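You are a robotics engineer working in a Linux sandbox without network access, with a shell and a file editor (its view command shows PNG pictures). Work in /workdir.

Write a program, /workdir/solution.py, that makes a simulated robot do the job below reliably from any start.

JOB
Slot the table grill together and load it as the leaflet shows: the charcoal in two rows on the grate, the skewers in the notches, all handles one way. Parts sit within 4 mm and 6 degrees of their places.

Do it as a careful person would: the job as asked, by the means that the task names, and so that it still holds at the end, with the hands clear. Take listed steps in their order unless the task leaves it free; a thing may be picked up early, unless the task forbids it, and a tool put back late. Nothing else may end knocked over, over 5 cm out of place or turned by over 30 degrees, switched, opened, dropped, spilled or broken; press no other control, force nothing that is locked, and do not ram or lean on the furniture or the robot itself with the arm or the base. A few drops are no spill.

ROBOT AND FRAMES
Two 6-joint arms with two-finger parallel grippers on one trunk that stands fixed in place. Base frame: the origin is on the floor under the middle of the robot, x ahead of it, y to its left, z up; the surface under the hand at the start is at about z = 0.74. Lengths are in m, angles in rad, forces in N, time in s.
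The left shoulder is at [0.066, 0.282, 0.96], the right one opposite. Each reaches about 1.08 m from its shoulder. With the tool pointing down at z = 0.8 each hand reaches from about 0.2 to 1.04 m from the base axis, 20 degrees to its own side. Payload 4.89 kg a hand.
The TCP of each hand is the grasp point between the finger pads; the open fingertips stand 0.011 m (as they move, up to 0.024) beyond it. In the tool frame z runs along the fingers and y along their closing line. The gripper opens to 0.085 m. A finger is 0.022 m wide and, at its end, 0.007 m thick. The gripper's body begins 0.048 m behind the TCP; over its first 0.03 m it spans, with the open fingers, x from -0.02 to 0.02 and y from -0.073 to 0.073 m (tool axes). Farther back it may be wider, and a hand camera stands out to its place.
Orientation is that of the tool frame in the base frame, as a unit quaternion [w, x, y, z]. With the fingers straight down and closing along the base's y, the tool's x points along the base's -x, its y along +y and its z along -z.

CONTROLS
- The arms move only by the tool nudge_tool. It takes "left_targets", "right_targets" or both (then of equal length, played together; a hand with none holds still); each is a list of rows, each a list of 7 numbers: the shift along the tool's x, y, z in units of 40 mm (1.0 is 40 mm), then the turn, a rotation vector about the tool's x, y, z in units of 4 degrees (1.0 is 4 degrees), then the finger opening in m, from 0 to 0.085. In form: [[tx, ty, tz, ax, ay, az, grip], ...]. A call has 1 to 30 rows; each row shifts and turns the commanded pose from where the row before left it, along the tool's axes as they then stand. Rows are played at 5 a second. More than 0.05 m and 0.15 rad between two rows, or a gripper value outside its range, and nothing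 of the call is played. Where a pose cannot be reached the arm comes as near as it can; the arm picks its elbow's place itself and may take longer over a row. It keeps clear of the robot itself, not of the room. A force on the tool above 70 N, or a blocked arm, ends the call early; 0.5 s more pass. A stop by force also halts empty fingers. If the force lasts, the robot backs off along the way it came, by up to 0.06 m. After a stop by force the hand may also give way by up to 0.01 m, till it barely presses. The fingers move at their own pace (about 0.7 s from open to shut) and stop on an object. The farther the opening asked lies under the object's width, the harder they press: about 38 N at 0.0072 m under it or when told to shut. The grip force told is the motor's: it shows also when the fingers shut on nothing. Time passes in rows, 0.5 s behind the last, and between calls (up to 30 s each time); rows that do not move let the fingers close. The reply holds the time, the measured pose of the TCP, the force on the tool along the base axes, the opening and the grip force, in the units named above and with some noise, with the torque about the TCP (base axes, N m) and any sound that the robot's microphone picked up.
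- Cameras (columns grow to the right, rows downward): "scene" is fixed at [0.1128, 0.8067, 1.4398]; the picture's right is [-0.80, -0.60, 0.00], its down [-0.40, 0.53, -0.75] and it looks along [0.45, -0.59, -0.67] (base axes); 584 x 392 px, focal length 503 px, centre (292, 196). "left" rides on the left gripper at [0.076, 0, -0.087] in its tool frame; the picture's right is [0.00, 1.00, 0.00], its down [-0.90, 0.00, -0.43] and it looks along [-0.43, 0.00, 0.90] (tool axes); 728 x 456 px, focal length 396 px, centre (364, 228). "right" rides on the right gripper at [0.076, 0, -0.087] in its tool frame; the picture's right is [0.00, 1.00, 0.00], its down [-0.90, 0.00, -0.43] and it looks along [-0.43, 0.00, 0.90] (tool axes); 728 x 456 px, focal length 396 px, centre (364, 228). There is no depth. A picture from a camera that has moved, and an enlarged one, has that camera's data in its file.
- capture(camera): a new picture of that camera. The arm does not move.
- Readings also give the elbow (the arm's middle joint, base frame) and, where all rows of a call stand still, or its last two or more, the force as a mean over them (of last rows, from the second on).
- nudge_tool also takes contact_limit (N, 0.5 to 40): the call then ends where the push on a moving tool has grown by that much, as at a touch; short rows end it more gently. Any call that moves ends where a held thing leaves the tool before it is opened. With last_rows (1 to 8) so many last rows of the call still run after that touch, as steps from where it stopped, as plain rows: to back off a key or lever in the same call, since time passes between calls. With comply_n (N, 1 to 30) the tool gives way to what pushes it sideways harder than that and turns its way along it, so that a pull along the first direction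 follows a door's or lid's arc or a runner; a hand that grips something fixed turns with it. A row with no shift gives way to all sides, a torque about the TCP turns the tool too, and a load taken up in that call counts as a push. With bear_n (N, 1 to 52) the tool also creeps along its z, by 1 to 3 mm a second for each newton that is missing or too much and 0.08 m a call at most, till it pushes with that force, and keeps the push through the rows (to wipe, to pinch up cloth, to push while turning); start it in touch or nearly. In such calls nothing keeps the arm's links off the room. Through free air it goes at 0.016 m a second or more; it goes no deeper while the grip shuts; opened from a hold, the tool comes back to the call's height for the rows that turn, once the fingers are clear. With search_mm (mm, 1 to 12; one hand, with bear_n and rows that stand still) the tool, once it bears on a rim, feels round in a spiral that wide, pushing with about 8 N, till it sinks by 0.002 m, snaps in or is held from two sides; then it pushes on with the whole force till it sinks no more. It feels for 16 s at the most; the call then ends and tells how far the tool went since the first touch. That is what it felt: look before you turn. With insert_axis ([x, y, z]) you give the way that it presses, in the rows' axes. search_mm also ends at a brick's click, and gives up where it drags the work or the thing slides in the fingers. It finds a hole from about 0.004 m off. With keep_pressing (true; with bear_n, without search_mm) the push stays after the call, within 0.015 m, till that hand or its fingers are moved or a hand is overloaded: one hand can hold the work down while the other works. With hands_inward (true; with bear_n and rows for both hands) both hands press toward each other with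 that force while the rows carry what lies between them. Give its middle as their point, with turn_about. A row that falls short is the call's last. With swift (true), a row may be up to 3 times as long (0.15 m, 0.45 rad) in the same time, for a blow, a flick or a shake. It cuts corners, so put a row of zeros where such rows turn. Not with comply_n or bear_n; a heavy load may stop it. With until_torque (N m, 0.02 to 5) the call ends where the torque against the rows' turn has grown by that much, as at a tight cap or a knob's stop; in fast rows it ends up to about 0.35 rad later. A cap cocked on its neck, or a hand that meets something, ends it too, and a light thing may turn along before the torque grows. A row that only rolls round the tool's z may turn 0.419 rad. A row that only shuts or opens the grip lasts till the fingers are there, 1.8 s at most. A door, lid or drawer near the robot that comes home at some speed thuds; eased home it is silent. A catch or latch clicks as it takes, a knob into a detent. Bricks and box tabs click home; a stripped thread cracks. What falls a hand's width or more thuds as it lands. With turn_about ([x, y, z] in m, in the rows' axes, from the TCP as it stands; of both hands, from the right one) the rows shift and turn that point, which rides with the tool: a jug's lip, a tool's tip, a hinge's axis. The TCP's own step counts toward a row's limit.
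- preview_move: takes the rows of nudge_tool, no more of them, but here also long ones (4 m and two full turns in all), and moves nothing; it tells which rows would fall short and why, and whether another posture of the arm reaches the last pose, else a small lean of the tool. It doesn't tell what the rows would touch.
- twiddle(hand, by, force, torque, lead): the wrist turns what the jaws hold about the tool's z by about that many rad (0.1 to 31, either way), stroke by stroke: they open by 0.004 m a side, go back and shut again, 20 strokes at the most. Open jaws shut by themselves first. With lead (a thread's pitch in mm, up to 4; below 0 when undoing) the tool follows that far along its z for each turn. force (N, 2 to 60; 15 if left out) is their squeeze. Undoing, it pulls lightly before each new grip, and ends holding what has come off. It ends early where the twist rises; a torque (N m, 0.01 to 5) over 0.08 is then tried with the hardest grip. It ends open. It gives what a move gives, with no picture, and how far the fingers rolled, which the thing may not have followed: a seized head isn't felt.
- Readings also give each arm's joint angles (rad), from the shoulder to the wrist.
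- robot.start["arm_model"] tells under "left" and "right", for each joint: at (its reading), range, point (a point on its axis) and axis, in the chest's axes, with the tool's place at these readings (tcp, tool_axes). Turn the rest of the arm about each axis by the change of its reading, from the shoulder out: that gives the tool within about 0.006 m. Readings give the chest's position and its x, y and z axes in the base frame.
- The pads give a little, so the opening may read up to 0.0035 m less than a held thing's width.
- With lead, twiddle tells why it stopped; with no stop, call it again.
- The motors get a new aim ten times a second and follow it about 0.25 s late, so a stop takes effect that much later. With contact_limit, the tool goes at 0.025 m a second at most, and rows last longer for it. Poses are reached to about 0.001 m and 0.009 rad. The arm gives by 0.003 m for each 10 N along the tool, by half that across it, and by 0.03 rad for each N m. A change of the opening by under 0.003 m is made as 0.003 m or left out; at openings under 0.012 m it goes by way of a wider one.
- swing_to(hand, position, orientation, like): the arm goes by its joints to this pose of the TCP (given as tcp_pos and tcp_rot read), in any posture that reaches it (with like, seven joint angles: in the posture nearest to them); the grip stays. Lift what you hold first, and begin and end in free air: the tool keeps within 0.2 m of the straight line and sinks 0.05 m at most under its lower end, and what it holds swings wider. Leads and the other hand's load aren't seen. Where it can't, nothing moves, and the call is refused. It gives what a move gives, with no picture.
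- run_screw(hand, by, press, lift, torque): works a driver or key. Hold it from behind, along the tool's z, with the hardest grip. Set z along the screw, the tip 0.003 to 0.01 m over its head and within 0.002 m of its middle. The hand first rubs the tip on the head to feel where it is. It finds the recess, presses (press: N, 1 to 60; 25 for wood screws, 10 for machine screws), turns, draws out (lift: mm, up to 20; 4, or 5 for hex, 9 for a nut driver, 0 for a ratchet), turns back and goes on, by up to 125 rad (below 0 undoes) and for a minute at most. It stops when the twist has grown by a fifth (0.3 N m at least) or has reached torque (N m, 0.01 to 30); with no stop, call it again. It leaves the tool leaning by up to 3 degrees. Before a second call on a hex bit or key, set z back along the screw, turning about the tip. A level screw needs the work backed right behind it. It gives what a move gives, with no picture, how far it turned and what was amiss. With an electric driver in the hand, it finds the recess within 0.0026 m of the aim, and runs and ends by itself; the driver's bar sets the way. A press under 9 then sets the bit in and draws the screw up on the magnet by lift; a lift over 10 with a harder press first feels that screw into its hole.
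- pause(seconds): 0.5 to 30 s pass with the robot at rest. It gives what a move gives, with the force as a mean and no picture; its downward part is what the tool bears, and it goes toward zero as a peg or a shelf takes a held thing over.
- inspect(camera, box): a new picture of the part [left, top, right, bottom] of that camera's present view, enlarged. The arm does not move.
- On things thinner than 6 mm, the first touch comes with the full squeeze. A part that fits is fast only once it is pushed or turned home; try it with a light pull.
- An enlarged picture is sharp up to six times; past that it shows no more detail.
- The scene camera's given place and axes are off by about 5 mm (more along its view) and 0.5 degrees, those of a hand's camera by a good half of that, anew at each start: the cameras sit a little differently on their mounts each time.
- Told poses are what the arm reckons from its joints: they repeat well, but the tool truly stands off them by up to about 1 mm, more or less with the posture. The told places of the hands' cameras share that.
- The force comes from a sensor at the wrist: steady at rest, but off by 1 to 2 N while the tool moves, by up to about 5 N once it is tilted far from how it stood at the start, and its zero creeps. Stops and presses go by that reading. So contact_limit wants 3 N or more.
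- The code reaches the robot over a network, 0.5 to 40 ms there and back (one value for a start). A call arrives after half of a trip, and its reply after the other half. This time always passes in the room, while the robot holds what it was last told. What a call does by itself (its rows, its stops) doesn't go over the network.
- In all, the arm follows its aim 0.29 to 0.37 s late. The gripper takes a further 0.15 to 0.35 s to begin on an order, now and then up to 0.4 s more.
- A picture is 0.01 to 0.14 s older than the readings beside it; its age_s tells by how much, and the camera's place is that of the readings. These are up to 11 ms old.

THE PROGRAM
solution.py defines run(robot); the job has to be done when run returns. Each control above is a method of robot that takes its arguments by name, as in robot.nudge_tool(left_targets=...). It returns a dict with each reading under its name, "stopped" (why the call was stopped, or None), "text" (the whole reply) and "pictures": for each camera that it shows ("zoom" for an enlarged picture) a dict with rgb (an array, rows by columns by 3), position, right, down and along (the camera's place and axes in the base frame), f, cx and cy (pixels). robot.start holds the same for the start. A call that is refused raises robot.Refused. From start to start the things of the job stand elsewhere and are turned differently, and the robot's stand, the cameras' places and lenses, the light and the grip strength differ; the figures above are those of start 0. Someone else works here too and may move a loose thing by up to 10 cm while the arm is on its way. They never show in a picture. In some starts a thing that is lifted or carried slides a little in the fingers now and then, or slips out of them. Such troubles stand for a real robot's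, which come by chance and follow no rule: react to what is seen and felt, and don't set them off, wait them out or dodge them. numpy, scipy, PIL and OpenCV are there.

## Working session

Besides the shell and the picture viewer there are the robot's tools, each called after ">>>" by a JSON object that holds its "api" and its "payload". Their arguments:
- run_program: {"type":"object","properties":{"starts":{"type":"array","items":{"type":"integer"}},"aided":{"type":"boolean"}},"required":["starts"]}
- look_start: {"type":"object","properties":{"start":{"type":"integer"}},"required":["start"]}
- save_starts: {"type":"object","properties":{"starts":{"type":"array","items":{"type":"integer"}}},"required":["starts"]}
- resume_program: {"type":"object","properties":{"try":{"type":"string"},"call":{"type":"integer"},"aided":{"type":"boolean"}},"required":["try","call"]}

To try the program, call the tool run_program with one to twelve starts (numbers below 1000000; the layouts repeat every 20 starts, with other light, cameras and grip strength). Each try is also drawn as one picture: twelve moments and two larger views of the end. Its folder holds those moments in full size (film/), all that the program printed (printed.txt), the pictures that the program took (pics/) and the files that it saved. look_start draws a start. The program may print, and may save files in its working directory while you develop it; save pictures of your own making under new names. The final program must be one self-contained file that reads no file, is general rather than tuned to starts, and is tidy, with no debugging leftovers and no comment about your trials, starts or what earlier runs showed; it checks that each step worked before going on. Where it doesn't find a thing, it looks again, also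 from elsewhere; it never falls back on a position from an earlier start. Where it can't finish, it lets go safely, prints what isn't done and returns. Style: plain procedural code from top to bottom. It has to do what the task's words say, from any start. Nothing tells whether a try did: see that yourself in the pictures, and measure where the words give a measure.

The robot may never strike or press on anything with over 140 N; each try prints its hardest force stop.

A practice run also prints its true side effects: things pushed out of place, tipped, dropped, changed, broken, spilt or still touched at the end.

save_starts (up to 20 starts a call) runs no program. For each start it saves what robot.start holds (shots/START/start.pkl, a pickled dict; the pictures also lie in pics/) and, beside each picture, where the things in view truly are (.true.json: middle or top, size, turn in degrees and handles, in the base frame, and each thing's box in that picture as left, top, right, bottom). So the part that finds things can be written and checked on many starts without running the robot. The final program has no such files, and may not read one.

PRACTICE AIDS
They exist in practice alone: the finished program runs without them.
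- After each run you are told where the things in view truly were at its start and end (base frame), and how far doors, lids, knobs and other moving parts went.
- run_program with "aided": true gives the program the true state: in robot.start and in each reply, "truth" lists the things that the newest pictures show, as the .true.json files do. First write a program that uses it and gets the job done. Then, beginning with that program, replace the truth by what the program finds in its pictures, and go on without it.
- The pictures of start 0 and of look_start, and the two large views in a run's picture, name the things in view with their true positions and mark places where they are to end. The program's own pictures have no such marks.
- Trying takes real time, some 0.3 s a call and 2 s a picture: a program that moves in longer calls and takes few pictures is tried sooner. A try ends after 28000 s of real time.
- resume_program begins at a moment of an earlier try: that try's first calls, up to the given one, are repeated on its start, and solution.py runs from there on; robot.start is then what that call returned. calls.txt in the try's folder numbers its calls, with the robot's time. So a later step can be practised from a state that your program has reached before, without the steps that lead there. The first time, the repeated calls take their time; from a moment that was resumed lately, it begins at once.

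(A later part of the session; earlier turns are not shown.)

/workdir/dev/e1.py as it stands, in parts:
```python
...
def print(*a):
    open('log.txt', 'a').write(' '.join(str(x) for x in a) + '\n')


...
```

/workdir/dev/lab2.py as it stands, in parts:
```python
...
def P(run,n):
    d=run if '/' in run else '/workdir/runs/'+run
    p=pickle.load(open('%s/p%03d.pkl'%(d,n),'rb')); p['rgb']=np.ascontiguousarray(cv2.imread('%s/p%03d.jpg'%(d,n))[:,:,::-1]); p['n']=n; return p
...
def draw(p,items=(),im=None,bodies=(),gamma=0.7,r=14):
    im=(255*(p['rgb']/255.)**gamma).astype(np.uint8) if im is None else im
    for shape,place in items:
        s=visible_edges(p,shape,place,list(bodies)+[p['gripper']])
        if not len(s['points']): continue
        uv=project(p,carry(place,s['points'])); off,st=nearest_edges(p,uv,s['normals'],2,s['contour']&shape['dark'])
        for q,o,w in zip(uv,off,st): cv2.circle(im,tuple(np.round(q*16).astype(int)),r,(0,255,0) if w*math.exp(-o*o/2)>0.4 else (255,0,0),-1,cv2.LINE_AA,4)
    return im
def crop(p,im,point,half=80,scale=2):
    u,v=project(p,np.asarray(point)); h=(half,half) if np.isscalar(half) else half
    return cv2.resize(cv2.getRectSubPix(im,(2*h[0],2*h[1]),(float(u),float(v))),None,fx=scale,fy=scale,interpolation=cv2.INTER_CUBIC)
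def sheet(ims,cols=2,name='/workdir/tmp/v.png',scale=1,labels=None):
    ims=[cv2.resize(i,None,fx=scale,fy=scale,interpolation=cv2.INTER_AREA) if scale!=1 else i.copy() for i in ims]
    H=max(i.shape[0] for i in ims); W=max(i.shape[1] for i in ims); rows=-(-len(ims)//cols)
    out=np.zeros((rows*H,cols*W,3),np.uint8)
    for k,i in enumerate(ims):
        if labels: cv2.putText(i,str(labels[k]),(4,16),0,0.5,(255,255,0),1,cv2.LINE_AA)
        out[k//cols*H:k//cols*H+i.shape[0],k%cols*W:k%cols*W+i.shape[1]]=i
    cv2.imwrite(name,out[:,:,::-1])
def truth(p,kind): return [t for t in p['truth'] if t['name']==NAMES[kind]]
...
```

```bash
cd /workdir && grep -E "cube" runs/036_start497/log.txt | tail -4 | cut -c1-150; cat > tmp/a.py <<'E'
exec(open('/workdir/dev/lab2.py').read())
ims=[];lab=[]
for R,n,pt in (('036_start485',50,(.527,.216,.75)),('036_start485',52,(.527,.216,.75)),('036_start492',49,(.48,-.04,.75)),('036_start492',100,(.52,-.059,.76)),('036_start492',111,(.52,-.059,.76)),('036_start492',131,(.52,-.059,.76)),('036_start497',113,(.701,.059,.8)),('036_start497',114,(.701,.059,.8))):
    p=P(R,n); ims.append(crop(p,draw(p,gamma=0.55),pt,(120,100) if n>52 else (240,200),1.5 if n>52 else 0.75)); lab.append(R[-3:]+':%d'%n)
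    print(R,n,[(np.round(np.array(t['centre'])*1000).astype(int).tolist(),t['yaw'],t['tilt']) for t in truth(p,'cube') if t['tilt']>3])
sheet(ims,4,labels=lab)
E
python tmp/a.py
```

```text
 621 p109 leads {'cube': [0.77]}
 621 p109   SEARCH cube 1 [('[508 0 746.3 y51.8 t11.4]', 0.84)]
 637 p110   look left cube 0.83 [507 1 745.6 y51.1 t11.4] err [ 0.4  1.4 -2.2] ty-38.9 tt80
 665 p114 seated cube 0.77 [ 1.2 -0.2 -0. ] [0. 0. 1.] err [0.1 0.6 0.5] ty19.7 tt90
036_start485 50 []
036_start485 52 [([116, 200, 58], 99.0, 180)]
036_start492 49 []
036_start492 100 []
036_start492 111 []
036_start492 131 []
036_start497 113 [([701, 59, 788], 164.0, 90)]
036_start497 114 [([701, 59, 788], 164.0, 90)]
```

View /workdir/tmp/v.png

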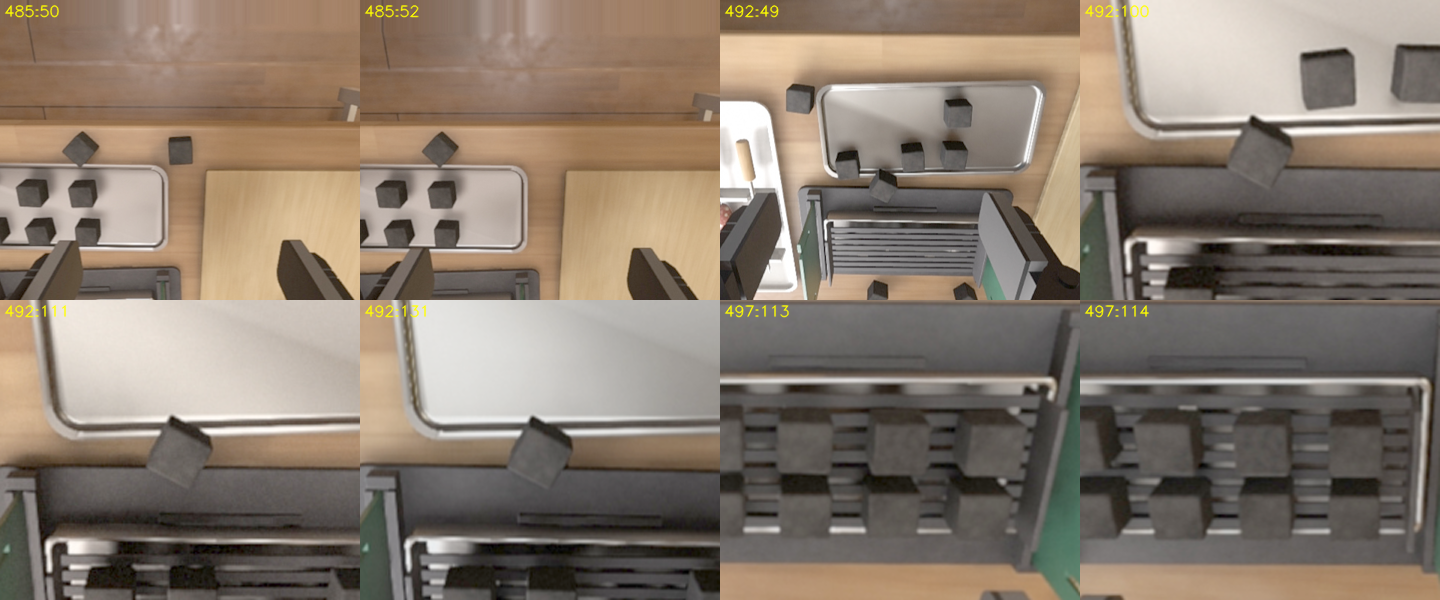

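```bash
cd /workdir && ls && ls runs | tail -20 && cat src/60_looking.py
```

```text
__pycache__
dev
final_solution.py
pics
runs
shots
snap
solution.py
src
start0
tmp
034_start468
034_start469
035_start500
035_start501
035_start502
035_start503
035_start504
035_start505
035_start506
035_start507
035_start508
035_start509
035_start510
035_start511
036_start485
036_start487
036_start492
036_start495
036_start497
036_start499


# ---------------------------------------------------------------- looking round

COUNTS = {"end plate": 2, "ash pan": 1, "grate": 1, "cube": 8, "side plate": 2, "skewer": 6}
TRAYS = ("ash pan", "grate")
TURNS = {"end plate": 2, "ash pan": 2, "grate": 2, "cube": 4, "side plate": 2, "skewer": 1}
MIDDLES = {"end plate": (0, 0, 42.5), "ash pan": (0, 0, 10), "grate": (0, 0, 23), "cube": (0, 0, 12.5),
           "side plate": (0, 0, 37.5), "skewer": (-24, 0, 0)}


def middle_of(kind, place):
    """The frame in the middle of a part."""
    return place @ pose(np.array(MIDDLES[kind]) * MM)


def misfit(kind, place, goal):
    """How far a part is from its goal, as a share of what is allowed. The angle keeps a margin for misreading."""
    turned = yaw_of(place) - yaw_of(goal)
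    goal = goal @ upright(0, 0, 0, turned - wrap(turned, 2 * math.pi / TURNS[kind]))
    distance, angle = gap_between(middle_of(kind, place), middle_of(kind, goal))
    return max(distance / 0.004, angle / (4.5 * DEG))


def take_picture(job):
    hand = job["hand"]
    shot = job["robot"].capture(camera=hand)["pictures"][hand]
    told = pose(shot["position"])
    told[:3, :3] = Rotation.from_matrix(np.stack([shot["right"], shot["down"], shot["along"]], 1)).as_matrix()
    return dict(rgb=np.ascontiguousarray(shot["rgb"], np.uint8), f=shot["f"], camera=told @ job["mount"][hand],
                centre=np.array([shot["cx"], shot["cy"]]) - 0.5,
                gripper=(gripper_shape(job["reading"][hand + "_width"]), tool_of(job)))


def look_from(job, tool, point):
    """A picture from this tool pose, leaned about the point looked at where the arm needs it."""
    travel(job, leaned_in(job["hand"], tool, point), WIDE)
    return take_picture(job)


def hand_for(job, point):
    """The working hand, unless the point lies well on the other one's side."""
    if SIDES[job["hand"]] * point[1] > -0.15:
        return job["hand"]
    return "left" if point[1] > 0 else "right"


def grill_bodies(job):
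    parts = [("base", np.eye(4)), *job["placed"].values()]
    return [(SHAPES[kind], job["base"] @ place) for kind, place in parts]


def likely_leads(job, kind):
    """The best sightings of a kind, no more than are still loose."""
    loose = COUNTS[kind] - sum(other == kind for other, _ in job["placed"].values())
    return [lead for lead in job["leads"] if lead["kind"] == kind][:loose]


def bodies_besides(job, part):
    """Everything known to be there, except this part."""
    return grill_bodies(job) + [(SHAPES[kind], lead["pose"]) for kind in COUNTS for lead in likely_leads(job, kind)
                                if kind != part["kind"] or not clash(lead, part)]


def over_grill(job, point, margin=0.0):
    return (abs(carry(inverse(job["base"]), point)[:2]) < np.array([0.075, 0.135]) + margin).all()


def forget(job, part):
    job["leads"] = [lead for lead in job["leads"] if lead["kind"] != part["kind"] or not clash(lead, part)]


def note_parts(job, picture, kind, centre=None):
    """Add the loose parts of a kind that the picture shows: by their colour, and round a centre."""
    guesses = guesses_by_colour(picture, kind) if "width" in LOOKS[kind] else []
    if centre is not None and kind in ("end plate", "side plate"):
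        guesses += guesses_round(centre, kind, 130, 0)
    elif centre is not None and kind == "ash pan":
        guesses += guesses_round(centre, kind, 200, 100)
    found = spot(picture, kind, [guess for guess in guesses if not over_grill(job, guess[:3, 3], -0.01)])
    job["leads"] = best_apart(job["leads"] + [part for part in found if not over_grill(job, part["pose"][:3, 3])])


def survey(job, hand, shift=0.0):
    """Pictures of this hand's half of the table."""
    take_hand(job, hand)
    ahead = np.array([0.40, 0.52, 0.64, 0.76]) + shift
    spots = [(x, SIDES[hand] * 0.42) for x in ahead] + [(x, SIDES[hand] * (0.12 - shift)) for x in ahead[::-1]]
    return [look_from(job, tool_down(x, y, 1.06), (x, y, TABLE)) for x, y in spots]


def find_base(job):
    """Survey the table till the base is seen; gives the pictures."""
    for shift in (0.0, -0.06):
        pictures = [picture for hand in ("right", "left") for picture in survey(job, hand, shift)]
        found = best_apart([part for view in pictures for part in spot(view, "base", guesses_by_colour(view, "base"))])
        if found:
            job["base"] = found[0]["pose"]
            return pictures
    raise RuntimeError("the grill base is nowhere to be seen")


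def note_survey(job, pictures, kinds):
    """Add what the pictures show. The steel parts are sought round the rack that holds the green plates."""
    for coloured in (True, False):
        for picture, kind in itertools.product(pictures, kinds):
            if coloured == ("width" in LOOKS[kind]):
                note_parts(job, picture, kind, None if coloured else job["rack"])
        if job["rack"] is None and likely_leads(job, "end plate"):
            job["rack"] = likely_leads(job, "end plate")[0]["pose"]


def calibrate(job, hand):
    """Find how the hand's camera truly sits, and where the base is, from views of the bare base."""
    take_hand(job, hand)
    shape, guess, views = SHAPES["base"], job["base"], []
    for x, y, z, yaw in ((0, -60, 140, 90), (0, -35, 280, 90), (10, 0, 220, 0), (0, 35, 280, -90), (0, 60, 140, -90)):
        picture = look_from(job, guess @ tool_down(x * MM, y * MM, z * MM, yaw * DEG), guess[:3, 3])
        place, share = match([picture], shape, guess, (15, 15, 7, 1, 1, 3))
        if share > LOOKS["base"]["trust"]:
            views.append((picture, place))
    prior = np.array([3 * MM] * 3 + [0.4 * DEG] * 3 + [20 * MM, 20 * MM, 4 * DEG])
    corners = np.array(list(itertools.product((-75, 75), (-135, 135), (10, 26)))) * MM

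    def scenes_of(values):
        return [(picture, picture["camera"] @ pose(values[:3], values[3:6]), shape,
                 guess @ upright(*values[6:8], 0, values[8]), [picture["gripper"]]) for picture, _ in views]

    def misses(values):
        gaps = [project(picture, carry(place, corners), camera) - project(picture, carry(seen, corners))
                for (picture, camera, _, place, _), (_, seen) in zip(scenes_of(values), views)]
        return np.append(gaps, values / prior)

    if len(views) < 3:
        return False
    values = least_squares(misses, np.zeros(9), loss="soft_l1", x_scale=prior).x
    values, share = fit_edges(scenes_of, values, prior, (4, 3, 2, 2))
    if share < LOOKS["base"]["trust"]:
        return False
    job["mount"][hand] = job["mount"][hand] @ pose(values[:3], values[3:6])
    job["base"] = scenes_of(values)[0][3]
    return True


def track_base(job, pictures, extra=(), least=0.0):
    """Follow the base, should it have shifted by the least distance or more. Extra bodies may hide it, too."""
    for spread, trust in (((3, 3, 0, 0, 0, 1), 0.45), ((30, 30, 0, 0, 0, 10), 0.52), ((110, 110, 0, 0, 0, 30), 0.58)):
        place, share = match(pictures, SHAPES["base"], job["base"], spread, grill_bodies(job)[1:] + list(extra))
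        if share > trust:
            if gap_between(place, job["base"])[0] >= least:
                job["base"] = place
            return


def sight(job, pictures, kind, guess, spread):
    """The part that the pictures show within the spread round a guess: a dict of kind, pose and rating."""
    bodies = bodies_besides(job, dict(kind=kind, pose=guess))
    place, rating = match(pictures, SHAPES[kind], guess, spread, bodies, middle_of(kind, guess))
    if kind == "skewer" or not over_grill(job, middle_of(kind, place)[:3, 3]):
        rating *= max(core_share(picture, kind, place, LOOKS[kind]["colour"]) for picture in pictures)
    elif kind == "cube":
        # Everything on the grill is dark; a cube's top is plain where the grate is striped.
        rating = (rating + np.mean([core_share(picture, kind, place, "plain") for picture in pictures])) / 2
    part = dict(kind=kind, pose=place, rating=rating, pictures=pictures)
    if any(other == kind and misfit(kind, place, job["base"] @ spot) < 1 for other, spot in job["placed"].values()):
        part["rating"] = 0.0
    return part


def sight_skewer(job, pictures, guess):
    """The skewer near a guess. It may point either way, slope, and lie on something; its handle is wooden."""
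    def merit(part):
        return part["rating"] + 0.1 * core_share(pictures[-1], "skewer", part["pose"] @ pose((-0.102, 0, 0)), "wood")

    x, y, z = guess[:3, 3]
    guesses = [upright(x, y, max(z, TABLE + 0.022), yaw_of(guess) + flip) @ pose(turn=(0, slope * DEG, 0))
               for flip in (0, math.pi) for slope in (0, 16, -16)]
    rough = max((sight(job, pictures, "skewer", place, (15, 12, 14, 0, 9, 7)) for place in guesses), key=merit)
    return sight(job, pictures, "skewer", rough["pose"], (5, 3, 5, 0, 3, 2))


def sight_fallen(job, pictures, kind, guess, bar):
    """A pan or grate that lies well off a guess or leans on something, if one is rated above the bar."""
    if kind not in TRAYS or bar > 0.83:
        return None
    level = upright(*guess[:2, 3], TABLE + 0.016, yaw_of(guess))
    places = [level @ pose((0, 0, 0.7 * abs(roll) * MM), (0, roll * DEG, 0)) for roll in (0, 18, -18, 36, -36)]
    parts = []
    for spread in ((35, 40, 10, 7, 10, 12), (14, 20, 16, 6, 14, 6), (8, 10, 10, 4, 9, 3), (4, 5, 5, 2, 5, 2)):
        parts += [sight(job, pictures, kind, place, spread) for place in places]
        parts.sort(key=lambda part: -part["rating"])
        places = [part["pose"] for part in parts[:2]]
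    return parts[0] if parts[0]["rating"] > max(bar, LOOKS[kind]["trust"] + 0.12) else None


def views_of(job, lead):
    """Pictures of a lead from above: two for a part on the grill, and two for a skewer, with both its ends in view."""
    x, y, z = point = middle_of(lead["kind"], lead["pose"])[:3, 3]
    take_hand(job, hand_for(job, point))
    if lead["kind"] != "skewer":
        asides = (-0.05, 0.05) if over_grill(job, point) else (0,)
        return [look_from(job, tool_down(x - 0.015, y + aside, z + 0.21), point) for aside in asides]
    across = upright(*lead["pose"][:3, 3], wrap(yaw_of(lead["pose"]) + math.pi / 2, math.pi))
    return [look_from(job, across @ tool_down(ahead, 0, 0.19), point) for ahead in (-0.05, 0.05)]


def look_at(job, lead):
    """Look at a lead and renew the leads of its kind; gives the part if it is still there."""
    kind, pictures = lead["kind"], views_of(job, lead)
    forget(job, lead)
    if kind == "skewer":
        part = sight_skewer(job, pictures, lead["pose"])
    else:
        part = sight(job, pictures, kind, lead["pose"], LOOKS[kind]["near"])
        part = sight_fallen(job, pictures, kind, lead["pose"], part["rating"] + 0.03) or part
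    if kind == "cube":
        job["leads"] = [other for other in job["leads"]
                        if other["kind"] != kind or over_grill(job, other["pose"][:3, 3])
                        or core_share(pictures[0], kind, other["pose"], None) < 1]
    found = part["rating"] > LOOKS[kind]["trust"]
    for picture in pictures:
        note_parts(job, picture, kind, None if found else lead["pose"])
    if not found:
        return None
    forget(job, part)
    job["leads"] = best_apart(job["leads"] + [part])
    return part


def note_fallen_cubes(job, pictures):
    """Add the cubes that lean on something or lie on the base: each dark place is tried in its nearest views."""
    points, bodies = grid_at(22)[::10, ::10], grill_bodies(job)
    seen, dark = (np.array([colour_at(picture, colour, points).ravel() for picture in pictures]).T
                  for colour in (None, "dark"))
    for point, sights, hits in zip(points.reshape(-1, 3), seen, dark):
        if hits.sum() <= max(1, sights.sum() / 2) or over_grill(job, point, (-0.025, -0.01)):
            continue
        views = sorted(itertools.compress(pictures, hits), key=lambda view: math.dist(view["camera"][:3, 3], point))[:3]
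        for yaw in (0, 45 * DEG):
            guess = upright(*point[:2], TABLE + 7 * MM, yaw)
            spread, pivot = (11, 11, 3, 25, 25, 23), middle_of("cube", guess)
            place, share = match(views, SHAPES["cube"], guess, spread, bodies, pivot)
            rating = share * core_share(views[0], "cube", place, "dark")
            if rating > LOOKS["cube"]["trust"]:
                job["leads"] = best_apart(job["leads"] + [dict(kind="cube", pose=place, rating=rating)])


def search(job, kind, thorough):
    """Look for parts of a kind: round the place where one was last seen, or all over the table."""
    last = job["last seen"].get(kind)
    if thorough or last is None:
        hands = (job["hand"], "left" if job["hand"] == "right" else "right")
        pictures = [picture for hand in hands for picture in survey(job, hand, 0.06 - 0.06 * thorough)]
        note_survey(job, pictures, [kind])
        if kind == "cube":
            note_fallen_cubes(job, pictures)
        return
    x, y = last[:2, 3]
    take_hand(job, hand_for(job, (x, y)))
    for ahead in (-0.09, 0.03, 0.11):
        spot_x = float(np.clip(x + ahead, 0.3, job["base"][0, 3] + 0.12))
        note_parts(job, look_from(job, tool_down(spot_x, y, 1.02), (spot_x, y, TABLE)), kind, last)
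```

```bash
cd /workdir && cat src/70_handling.py && cat dev/lab2.py
```

```text
# ---------------------------------------------------------------- picking and placing

# How a part is handled (mm, degrees, N). spots: where the fingertips go on it and the tool's heading, best first;
# width: between the pads; open, shut, release: the openings to come with (usual, narrow), to hold and to let go;
# hover: the height over its place at which it is clear of the grill; push: the force that ends its way down.
GRIPS = {
    "end plate": dict(spots=[(0, 0, 60, 90)], width=3, open=(22, 14), shut=0, release=22, hover=40, push=10),
    "ash pan": dict(spots=[(-41.5, y, 7, 90) for y in (0, -25, 25)],
                    width=3, open=(20, 14), shut=0, release=14, hover=25, push=5),
    "grate": dict(spots=[(0, y, 12, 90) for y in (0, -20, 20)],
                  width=72, open=(85,), shut=0, release=85, hover=30, push=6),
    "cube": dict(spots=[(0, 0, 13, 0), (0, 0, 17, 0), (0, 0, 13, 90), (-4, 0, 17, 0), (4, 0, 17, 0)],
                 width=25, open=(40, 31), shut=0, release=28, hover=32, push=4),
    "side plate": dict(spots=[(0, 0, 50, 90)], width=3, open=(22, 14), shut=0, release=22, hover=80, push=18),
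    "skewer": dict(spots=[(x, 0, -9, 0) for x in (-98, -90, -110)],
                   width=13, open=(24, 18), shut=7.5, release=22, hover=32, push=4),
}
BACK_OFF = pose((0, 0, -0.055))


def clearance(tool, opening, balls):
    """The least gap between the gripper and the balls (mm); below zero where they overlap."""
    boxes = np.vstack([gripper_shape(opening)["boxes"], CAMERA_BOX])
    points = carry(inverse(tool), balls[:, :3])[:, None]
    gaps = np.maximum(boxes[..., 0] - points, points - boxes[..., 1]).max(2).min(1) - balls[:, 3]
    return gaps.min(initial=0.1) / MM


def balls_near(bodies, point):
    balls = np.vstack([np.c_[carry(place, shape["skin"][:, :3]), shape["skin"][:, 3]] for shape, place in bodies])
    return balls[np.linalg.norm(balls[:, :2] - point[:2], axis=1) < 0.22]


def release_pose(kind, goal, hold, balls):
    """Where a part is let go so that the fingers push nothing, and by how many mm they are raised for that.

    A cube is tipped for half of that height, so that its lower edge stays close over the grate.
    """
    tipping = 0.5 if kind == "cube" else 0.0
    for lift, side in itertools.product(range(9), (1, -1)):
        edge = goal @ upright(0, 0, 0, yaw_of(hold)) @ pose((0, side * 0.0125, 0))
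        tipped = edge @ pose(turn=(-side * tipping * lift / 40, 0, 0)) @ inverse(edge) @ goal
        last = shifted(tipped, ((1 - tipping) * lift - 1) * MM * UP)
        if all(clearance(last @ hold, (GRIPS[kind][state] + 2) * MM, balls) > 0.5 for state in ("width", "release")):
            break
    return last, lift


def choose_hold(job, part, place):
    """The cheapest way to hold the part both where it is and where it goes: cost, hand, pose, hold, opening."""
    kind, grip, goal = part["kind"], GRIPS[part["kind"]], job["base"] @ place
    here = balls_near(bodies_besides(job, part), part["pose"][:3, 3])
    there = balls_near(grill_bodies(job), goal[:3, 3])
    openings = np.array(grip["open"][-1:] if job["blocked"] else grip["open"]) * MM
    best = dict(cost=math.inf)
    choices = itertools.product((0, 12, -12, 24, -24), enumerate(grip["spots"]), (0, 180))
    for lean, (rank, (x, y, z, yaw)), flip in choices:
        hold = (tool_down(x * MM, y * MM, (z + 0.1 * abs(lean)) * MM, (yaw + flip) * DEG, lean * DEG)
                @ pose((0, 0, -fingertip(grip["width"] * MM))))
        drop = goal @ hold
        least = 1.5 * rank + 0.2 * abs(lean) + abs(yaw_of(drop))
        if least < best["cost"]:
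            least += 1.5 * release_pose(kind, goal, hold, there)[1]
        for turn, hand in itertools.product(range(TURNS[kind]), SIDES):
            start = part["pose"] @ upright(0, 0, 0, turn * 2 * math.pi / TURNS[kind])
            grasp = start @ hold
            cost = least + abs(yaw_of(grasp)) + 4 * (hand != job["hand"]) + 200 * max(0, (start + hold - grasp)[2, 3])
            cost += 15 * sum(np.dot(gap_between(grasp, tried), (1 / 0.005, 1 / 0.1)) < 1 for tried in job["blocked"])
            tools = grasp, grasp @ BACK_OFF, drop, shifted(drop, (0, 0, grip["hover"] * MM))
            if cost > best["cost"] or not all(reachable(hand, tool) for tool in tools):
                continue
            for narrow, opening in enumerate(openings):
                total = cost + 3 * narrow + 3 * max(0, 2 - clearance(grasp, opening, here))
                if total < best["cost"]:
                    best = dict(cost=total, kind=kind, hand=hand, start=start, hold=hold, opening=float(opening))
    return best


def find(job, kind, place):
    """A loose part of this kind, freshly looked at. One just let go of goes first, else the easiest to take."""
    def merit(lead):
        if lead.get("unseen"):
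            return -math.inf
        return choose_hold(job, lead, place)["cost"] + 20 * max(0, 0.8 - lead["rating"]) - 400 * lead["pose"][2, 3]

    for thorough in range(4):
        for _ in range(10):
            leads = likely_leads(job, kind)
            if not leads:
                break
            part = look_at(job, min(leads, key=merit))
            if part:
                job["last seen"][kind] = part["pose"]
                return part
        if thorough < 3:
            search(job, kind, thorough)
    return None


def holding(job):
    """Whether the fingers still stand as far apart as the held part is wide. A lost part is sought below the hand."""
    held = job["held"]
    if held:
        kind, width = held["kind"], GRIPS[held["kind"]]["width"]
        if abs(job["reading"][job["hand"] + "_width"] / MM - width) > 1.8 + 0.04 * width:
            last = tool_of(job) @ held["pose"]
            below = upright(*last[:2, 3], TABLE + LOOKS[kind]["foot"] * MM, yaw_of(last))
            job["leads"].insert(0, dict(kind=kind, pose=below, rating=1.0, unseen=True))
            job["last seen"][kind], job["held"] = below, None
    return bool(job["held"])


def let_go(job, opening):
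    """Open the fingers and draw them straight out."""
    set_opening(job, opening)
    job["held"] = None
    move(job, [tool_of(job) @ pose((0, 0, -0.035))], step=0.012, rest=0)


def between_pads(step):
    """What flat pads leave of a held part's step in the tool frame: it can slide along them and tip."""
    return pose(step[:3, 3] * (1, 0, 1), turn_of(step) * (0, 1, 0))


def pick(job, part, place):
    """Grip and lift the part; tells whether it is in the hand."""
    kind, grip, shape, way = part["kind"], GRIPS[part["kind"]], SHAPES[part["kind"]], choose_hold(job, part, place)
    if way["cost"] == math.inf:
        forget(job, part)
        return False
    take_hand(job, way["hand"])
    if not travel(job, way["start"] @ way["hold"] @ BACK_OFF, way["opening"]):
        job["blocked"].append(way["start"] @ way["hold"])
        return False
    picture, bodies = take_picture(job), bodies_besides(job, part)
    spread = np.array(LOOKS[kind]["near"]) * (0.7, 0.7, 1.5, 1, 1, 0.7)
    start, _ = match([picture] + part["pictures"], shape, way["start"], spread, bodies, middle_of(kind, way["start"]))
    share = match([picture], shape, start, (2, 2, 1, 0, 0, 1), bodies, middle_of(kind, start))[1]
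    moved = np.linalg.norm((middle_of(kind, start) - middle_of(kind, way["start"]))[:2, 3])
    if share < 0.8 * LOOKS[kind]["trust"] or moved > 0.005:
        return False

    grasp = start @ way["hold"]
    low = shifted(grasp, (0, 0, max(0, TABLE + 0.0015 - carry(grasp, (0, 0, fingertip(0)))[2])))
    free = move(job, [low @ pose((0, 0, -0.036))], step=0.01, rest=0, contact_limit=5)
    if not (free and move(job, [low], step=0.004, contact_limit=5)):
        # Where something stays in the fingers' way, a shallower grip has to do.
        if gap_between(tool_of(job), low)[0] > min(0.004 + 0.002 * len(job["blocked"]), 0.008):
            job["blocked"].append(grasp)
            move(job, [tool_of(job) @ BACK_OFF], step=0.015)
            return False
        move(job, [tool_of(job) @ pose((0, 0, -0.001))])
    set_opening(job, grip["shut"] * MM)
    forget(job, part)
    taken = between_pads(inverse(tool_of(job)) @ grasp) @ inverse(way["hold"])
    job["held"] = dict(kind=kind, grasp=tool_of(job), opening=way["opening"], taken=taken, pose=taken)
    if holding(job):
        top = leaned_in(job["hand"], shifted(low, (0, 0, CRUISE - low[2, 3])))
        if move(job, [shifted(low, (0, 0, 0.04))], step=0.015, rest=0) and holding(job):
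            move(job, [top], step=0.025, rest=2)
    if not holding(job):
        let_go(job, way["opening"])
    return bool(job["held"])


def measure_hold(job, picture):
    """Renew the held part's pose in the hand; gives how far it has tipped since it was taken."""
    held, tool = job["held"], tool_of(job)
    kind, shape, pads = held["kind"], SHAPES[held["kind"]], tool @ pose((0, 0, 0.012))
    place, share = match([picture], shape, tool @ held["pose"], (1.5, 2.5, 1.5, 0.3, 1, 0.6), pivot=pads)
    if "plate" not in kind:
        place = tool @ held["pose"]
    share += 0.06
    for tip in (0, 15, 30, 45, 60, 75) if kind == "skewer" else (0,):
        slide = pose((0, 0, 0.003), (0, tip * DEG * np.sign(held["taken"][1, 1]), 0))
        guess = pads @ slide @ inverse(pads) @ tool @ held["taken"]
        spread = (6 if "plate" in kind else 1.5, 2.5, 7, 0.3, 0 if kind == "cube" else 9, 0.6)
        other, rating = match([picture], shape, guess, spread, pivot=pads)
        if rating > share:
            place, share = other, rating
    if share > 0.5:
        held["pose"] = between_pads(inverse(tool) @ place @ inverse(held["taken"])) @ held["taken"]
    return gap_between(held["pose"], held["taken"])[1]


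def lay_back(job):
    """Set the held part down where it came from. A drooping skewer is swung down about its point."""
    held = job["held"]
    droop = gap_between(held["pose"], held["taken"])[1] if held["kind"] == "skewer" else 0.0
    ahead = (held["grasp"] @ held["taken"])[:3, 0]

    def swung(share, height=0.0):
        swing = 0.176 * (ahead * (1 - math.cos(share * droop)) + UP * math.sin(share * droop))
        return shifted(held["grasp"], swing + share * height * UP)

    if travel(job, leaned_in(job["hand"], swung(1, 0.04))) and holding(job):
        move(job, [swung(1)], step=0.004, contact_limit=6)
        if droop > 10 * DEG:
            early = (tool_of(job) - swung(1))[2, 3] + 0.002
            move(job, [swung(share, early) for share in np.linspace(1, 0, 8)], step=0.004, contact_limit=6)
    let_go(job, held["opening"])
    lead = dict(kind=held["kind"], pose=held["grasp"] @ held["taken"], rating=1.0, unseen=True)
    job["leads"] = best_apart(job["leads"] + [lead])


def ways_down(job, goal):
    """Stretches of the held part's way to its goal: its poses, the step and the force that ends the stretch."""
    kind, grip = job["held"]["kind"], GRIPS[job["held"]["kind"]]
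    push = grip["push"]
    if kind != "end plate":
        last, _ = release_pose(kind, goal, inverse(job["held"]["pose"]), balls_near(grill_bodies(job), goal[:3, 3]))
        above = [shifted(last, height * MM * UP) for height in (grip["hover"] - 7, 10)]
        return [(above, 0.005, push), ([last], 0.002, push)]

    # The channel is barely longer than the plate: one corner goes in first, finds its end block, and the other follows.
    def tipped(y, z, angle):
        return goal @ pose((0, y * MM, z * MM), (angle * DEG, 0, 0)) @ pose((0, 0.065, 0))

    return [([tipped(-61.5, 24, 6)], 0.015, None), ([tipped(-61.5, 7.5, 6)], 0.003, push),
            ([tipped(-66.2, 7.5, 6), tipped(-66.7, 7, 0)], 0.002, 2 * push), ([tipped(-66.2, -1, 0)], 0.002, push)]


def come_over(job, ready):
    """Bring the held part over its place. The pan and the grate pass between the end plates by feel."""
    kind = job["held"]["kind"]
    if kind not in TRAYS:
        return travel(job, leaned_in(job["hand"], ready))
    return (travel(job, leaned_in(job["hand"], shifted(ready, 0.065 * UP))) and holding(job)
            and move(job, [ready], step=0.005, rest=2, contact_limit=GRIPS[kind]["push"]))


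def put(job, place):
    """Lower the held part into its place and let go. What does not go in is laid back."""
    held = job["held"]
    kind, grip = held["kind"], GRIPS[held["kind"]]
    if kind == "skewer" and measure_hold(job, take_picture(job)) > 30 * DEG:
        lay_back(job)
        return
    # An end plate is measured just short of the grill, where it stands out against the table.
    hover = pose((-0.045 * (kind == "end plate"), 0, grip["hover"] * MM))
    for _ in range(3):
        ready = job["base"] @ hover @ place @ inverse(held["pose"])
        if not (come_over(job, ready) and holding(job)):
            break
        picture = take_picture(job)
        if measure_hold(job, picture) > 35 * DEG:
            break
        if kind != "skewer":
            least = 0.005 if kind in TRAYS else 0.0
            track_base(job, [picture], [(SHAPES[kind], tool_of(job) @ held["pose"])], least)
        if gap_between(job["base"] @ hover @ place @ inverse(held["pose"]), ready)[0] > 0.012:
            continue
        goal = job["base"] @ place
        for poses, step, push in ways_down(job, goal):
            limit = dict(contact_limit=push) if push else {}
            if not move(job, [stage @ inverse(held["pose"]) for stage in poses], step=step, rest=0, **limit):
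                break
        if not holding(job) or (tool_of(job) @ held["pose"])[2, 3] - goal[2, 3] < 0.010:
            let_go(job, grip["release"] * MM)
            return
        move(job, [shifted(tool_of(job), (0, 0, ready[2, 3] - tool_of(job)[2, 3]))], step=0.01)
    if holding(job):
        lay_back(job)
# offline lab for traced runs
import glob,pickle,sys,os,time
for _f in sorted(glob.glob('/workdir/src/*.py')): exec(compile(open(_f).read(),_f,'exec'))
MIDDLES["base"] = (0, 0, 13)
np.set_printoptions(precision=1,suppress=True,linewidth=200)
NAMES={'base':'grill base','end plate':'green end plate','ash pan':'ash pan','grate':'fire grate','cube':'charcoal cube','side plate':'notched side plate','skewer':'beef skewer'}
def P(run,n):
    d=run if '/' in run else '/workdir/runs/'+run
    p=pickle.load(open('%s/p%03d.pkl'%(d,n),'rb')); p['rgb']=np.ascontiguousarray(cv2.imread('%s/p%03d.jpg'%(d,n))[:,:,::-1]); p['n']=n; return p
def nums(run): return sorted(int(os.path.basename(f)[1:4]) for f in glob.glob('/workdir/runs/%s/p[0-9][0-9][0-9].pkl'%run))
def meta(run,n): return pickle.load(open('/workdir/runs/%s/p%03d.pkl'%(run,n),'rb'))
def draw(p,items=(),im=None,bodies=(),gamma=0.7,r=14):
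    im=(255*(p['rgb']/255.)**gamma).astype(np.uint8) if im is None else im
    for shape,place in items:
        s=visible_edges(p,shape,place,list(bodies)+[p['gripper']])
        if not len(s['points']): continue
        uv=project(p,carry(place,s['points'])); off,st=nearest_edges(p,uv,s['normals'],2,s['contour']&shape['dark'])
        for q,o,w in zip(uv,off,st): cv2.circle(im,tuple(np.round(q*16).astype(int)),r,(0,255,0) if w*math.exp(-o*o/2)>0.4 else (255,0,0),-1,cv2.LINE_AA,4)
    return im
def crop(p,im,point,half=80,scale=2):
    u,v=project(p,np.asarray(point)); h=(half,half) if np.isscalar(half) else half
    return cv2.resize(cv2.getRectSubPix(im,(2*h[0],2*h[1]),(float(u),float(v))),None,fx=scale,fy=scale,interpolation=cv2.INTER_CUBIC)
def sheet(ims,cols=2,name='/workdir/tmp/v.png',scale=1,labels=None):
    ims=[cv2.resize(i,None,fx=scale,fy=scale,interpolation=cv2.INTER_AREA) if scale!=1 else i.copy() for i in ims]
    H=max(i.shape[0] for i in ims); W=max(i.shape[1] for i in ims); rows=-(-len(ims)//cols)
    out=np.zeros((rows*H,cols*W,3),np.uint8)
    for k,i in enumerate(ims):
        if labels: cv2.putText(i,str(labels[k]),(4,16),0,0.5,(255,255,0),1,cv2.LINE_AA)
        out[k//cols*H:k//cols*H+i.shape[0],k%cols*W:k%cols*W+i.shape[1]]=i
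    cv2.imwrite(name,out[:,:,::-1])
def truth(p,kind): return [t for t in p['truth'] if t['name']==NAMES[kind]]
def terr(p,kind,X):
    c=middle_of(kind,X)[:3,3]; T=truth(p,kind)
    if not T: return None
    t=min(T,key=lambda t:np.linalg.norm(c-t['centre']))
    return np.r_[(c-t['centre'])/MM,wrap(yaw_of(X)/DEG-t['yaw'],90),t['tilt']] if np.linalg.norm(c-t['centre'])<0.02 else None
```

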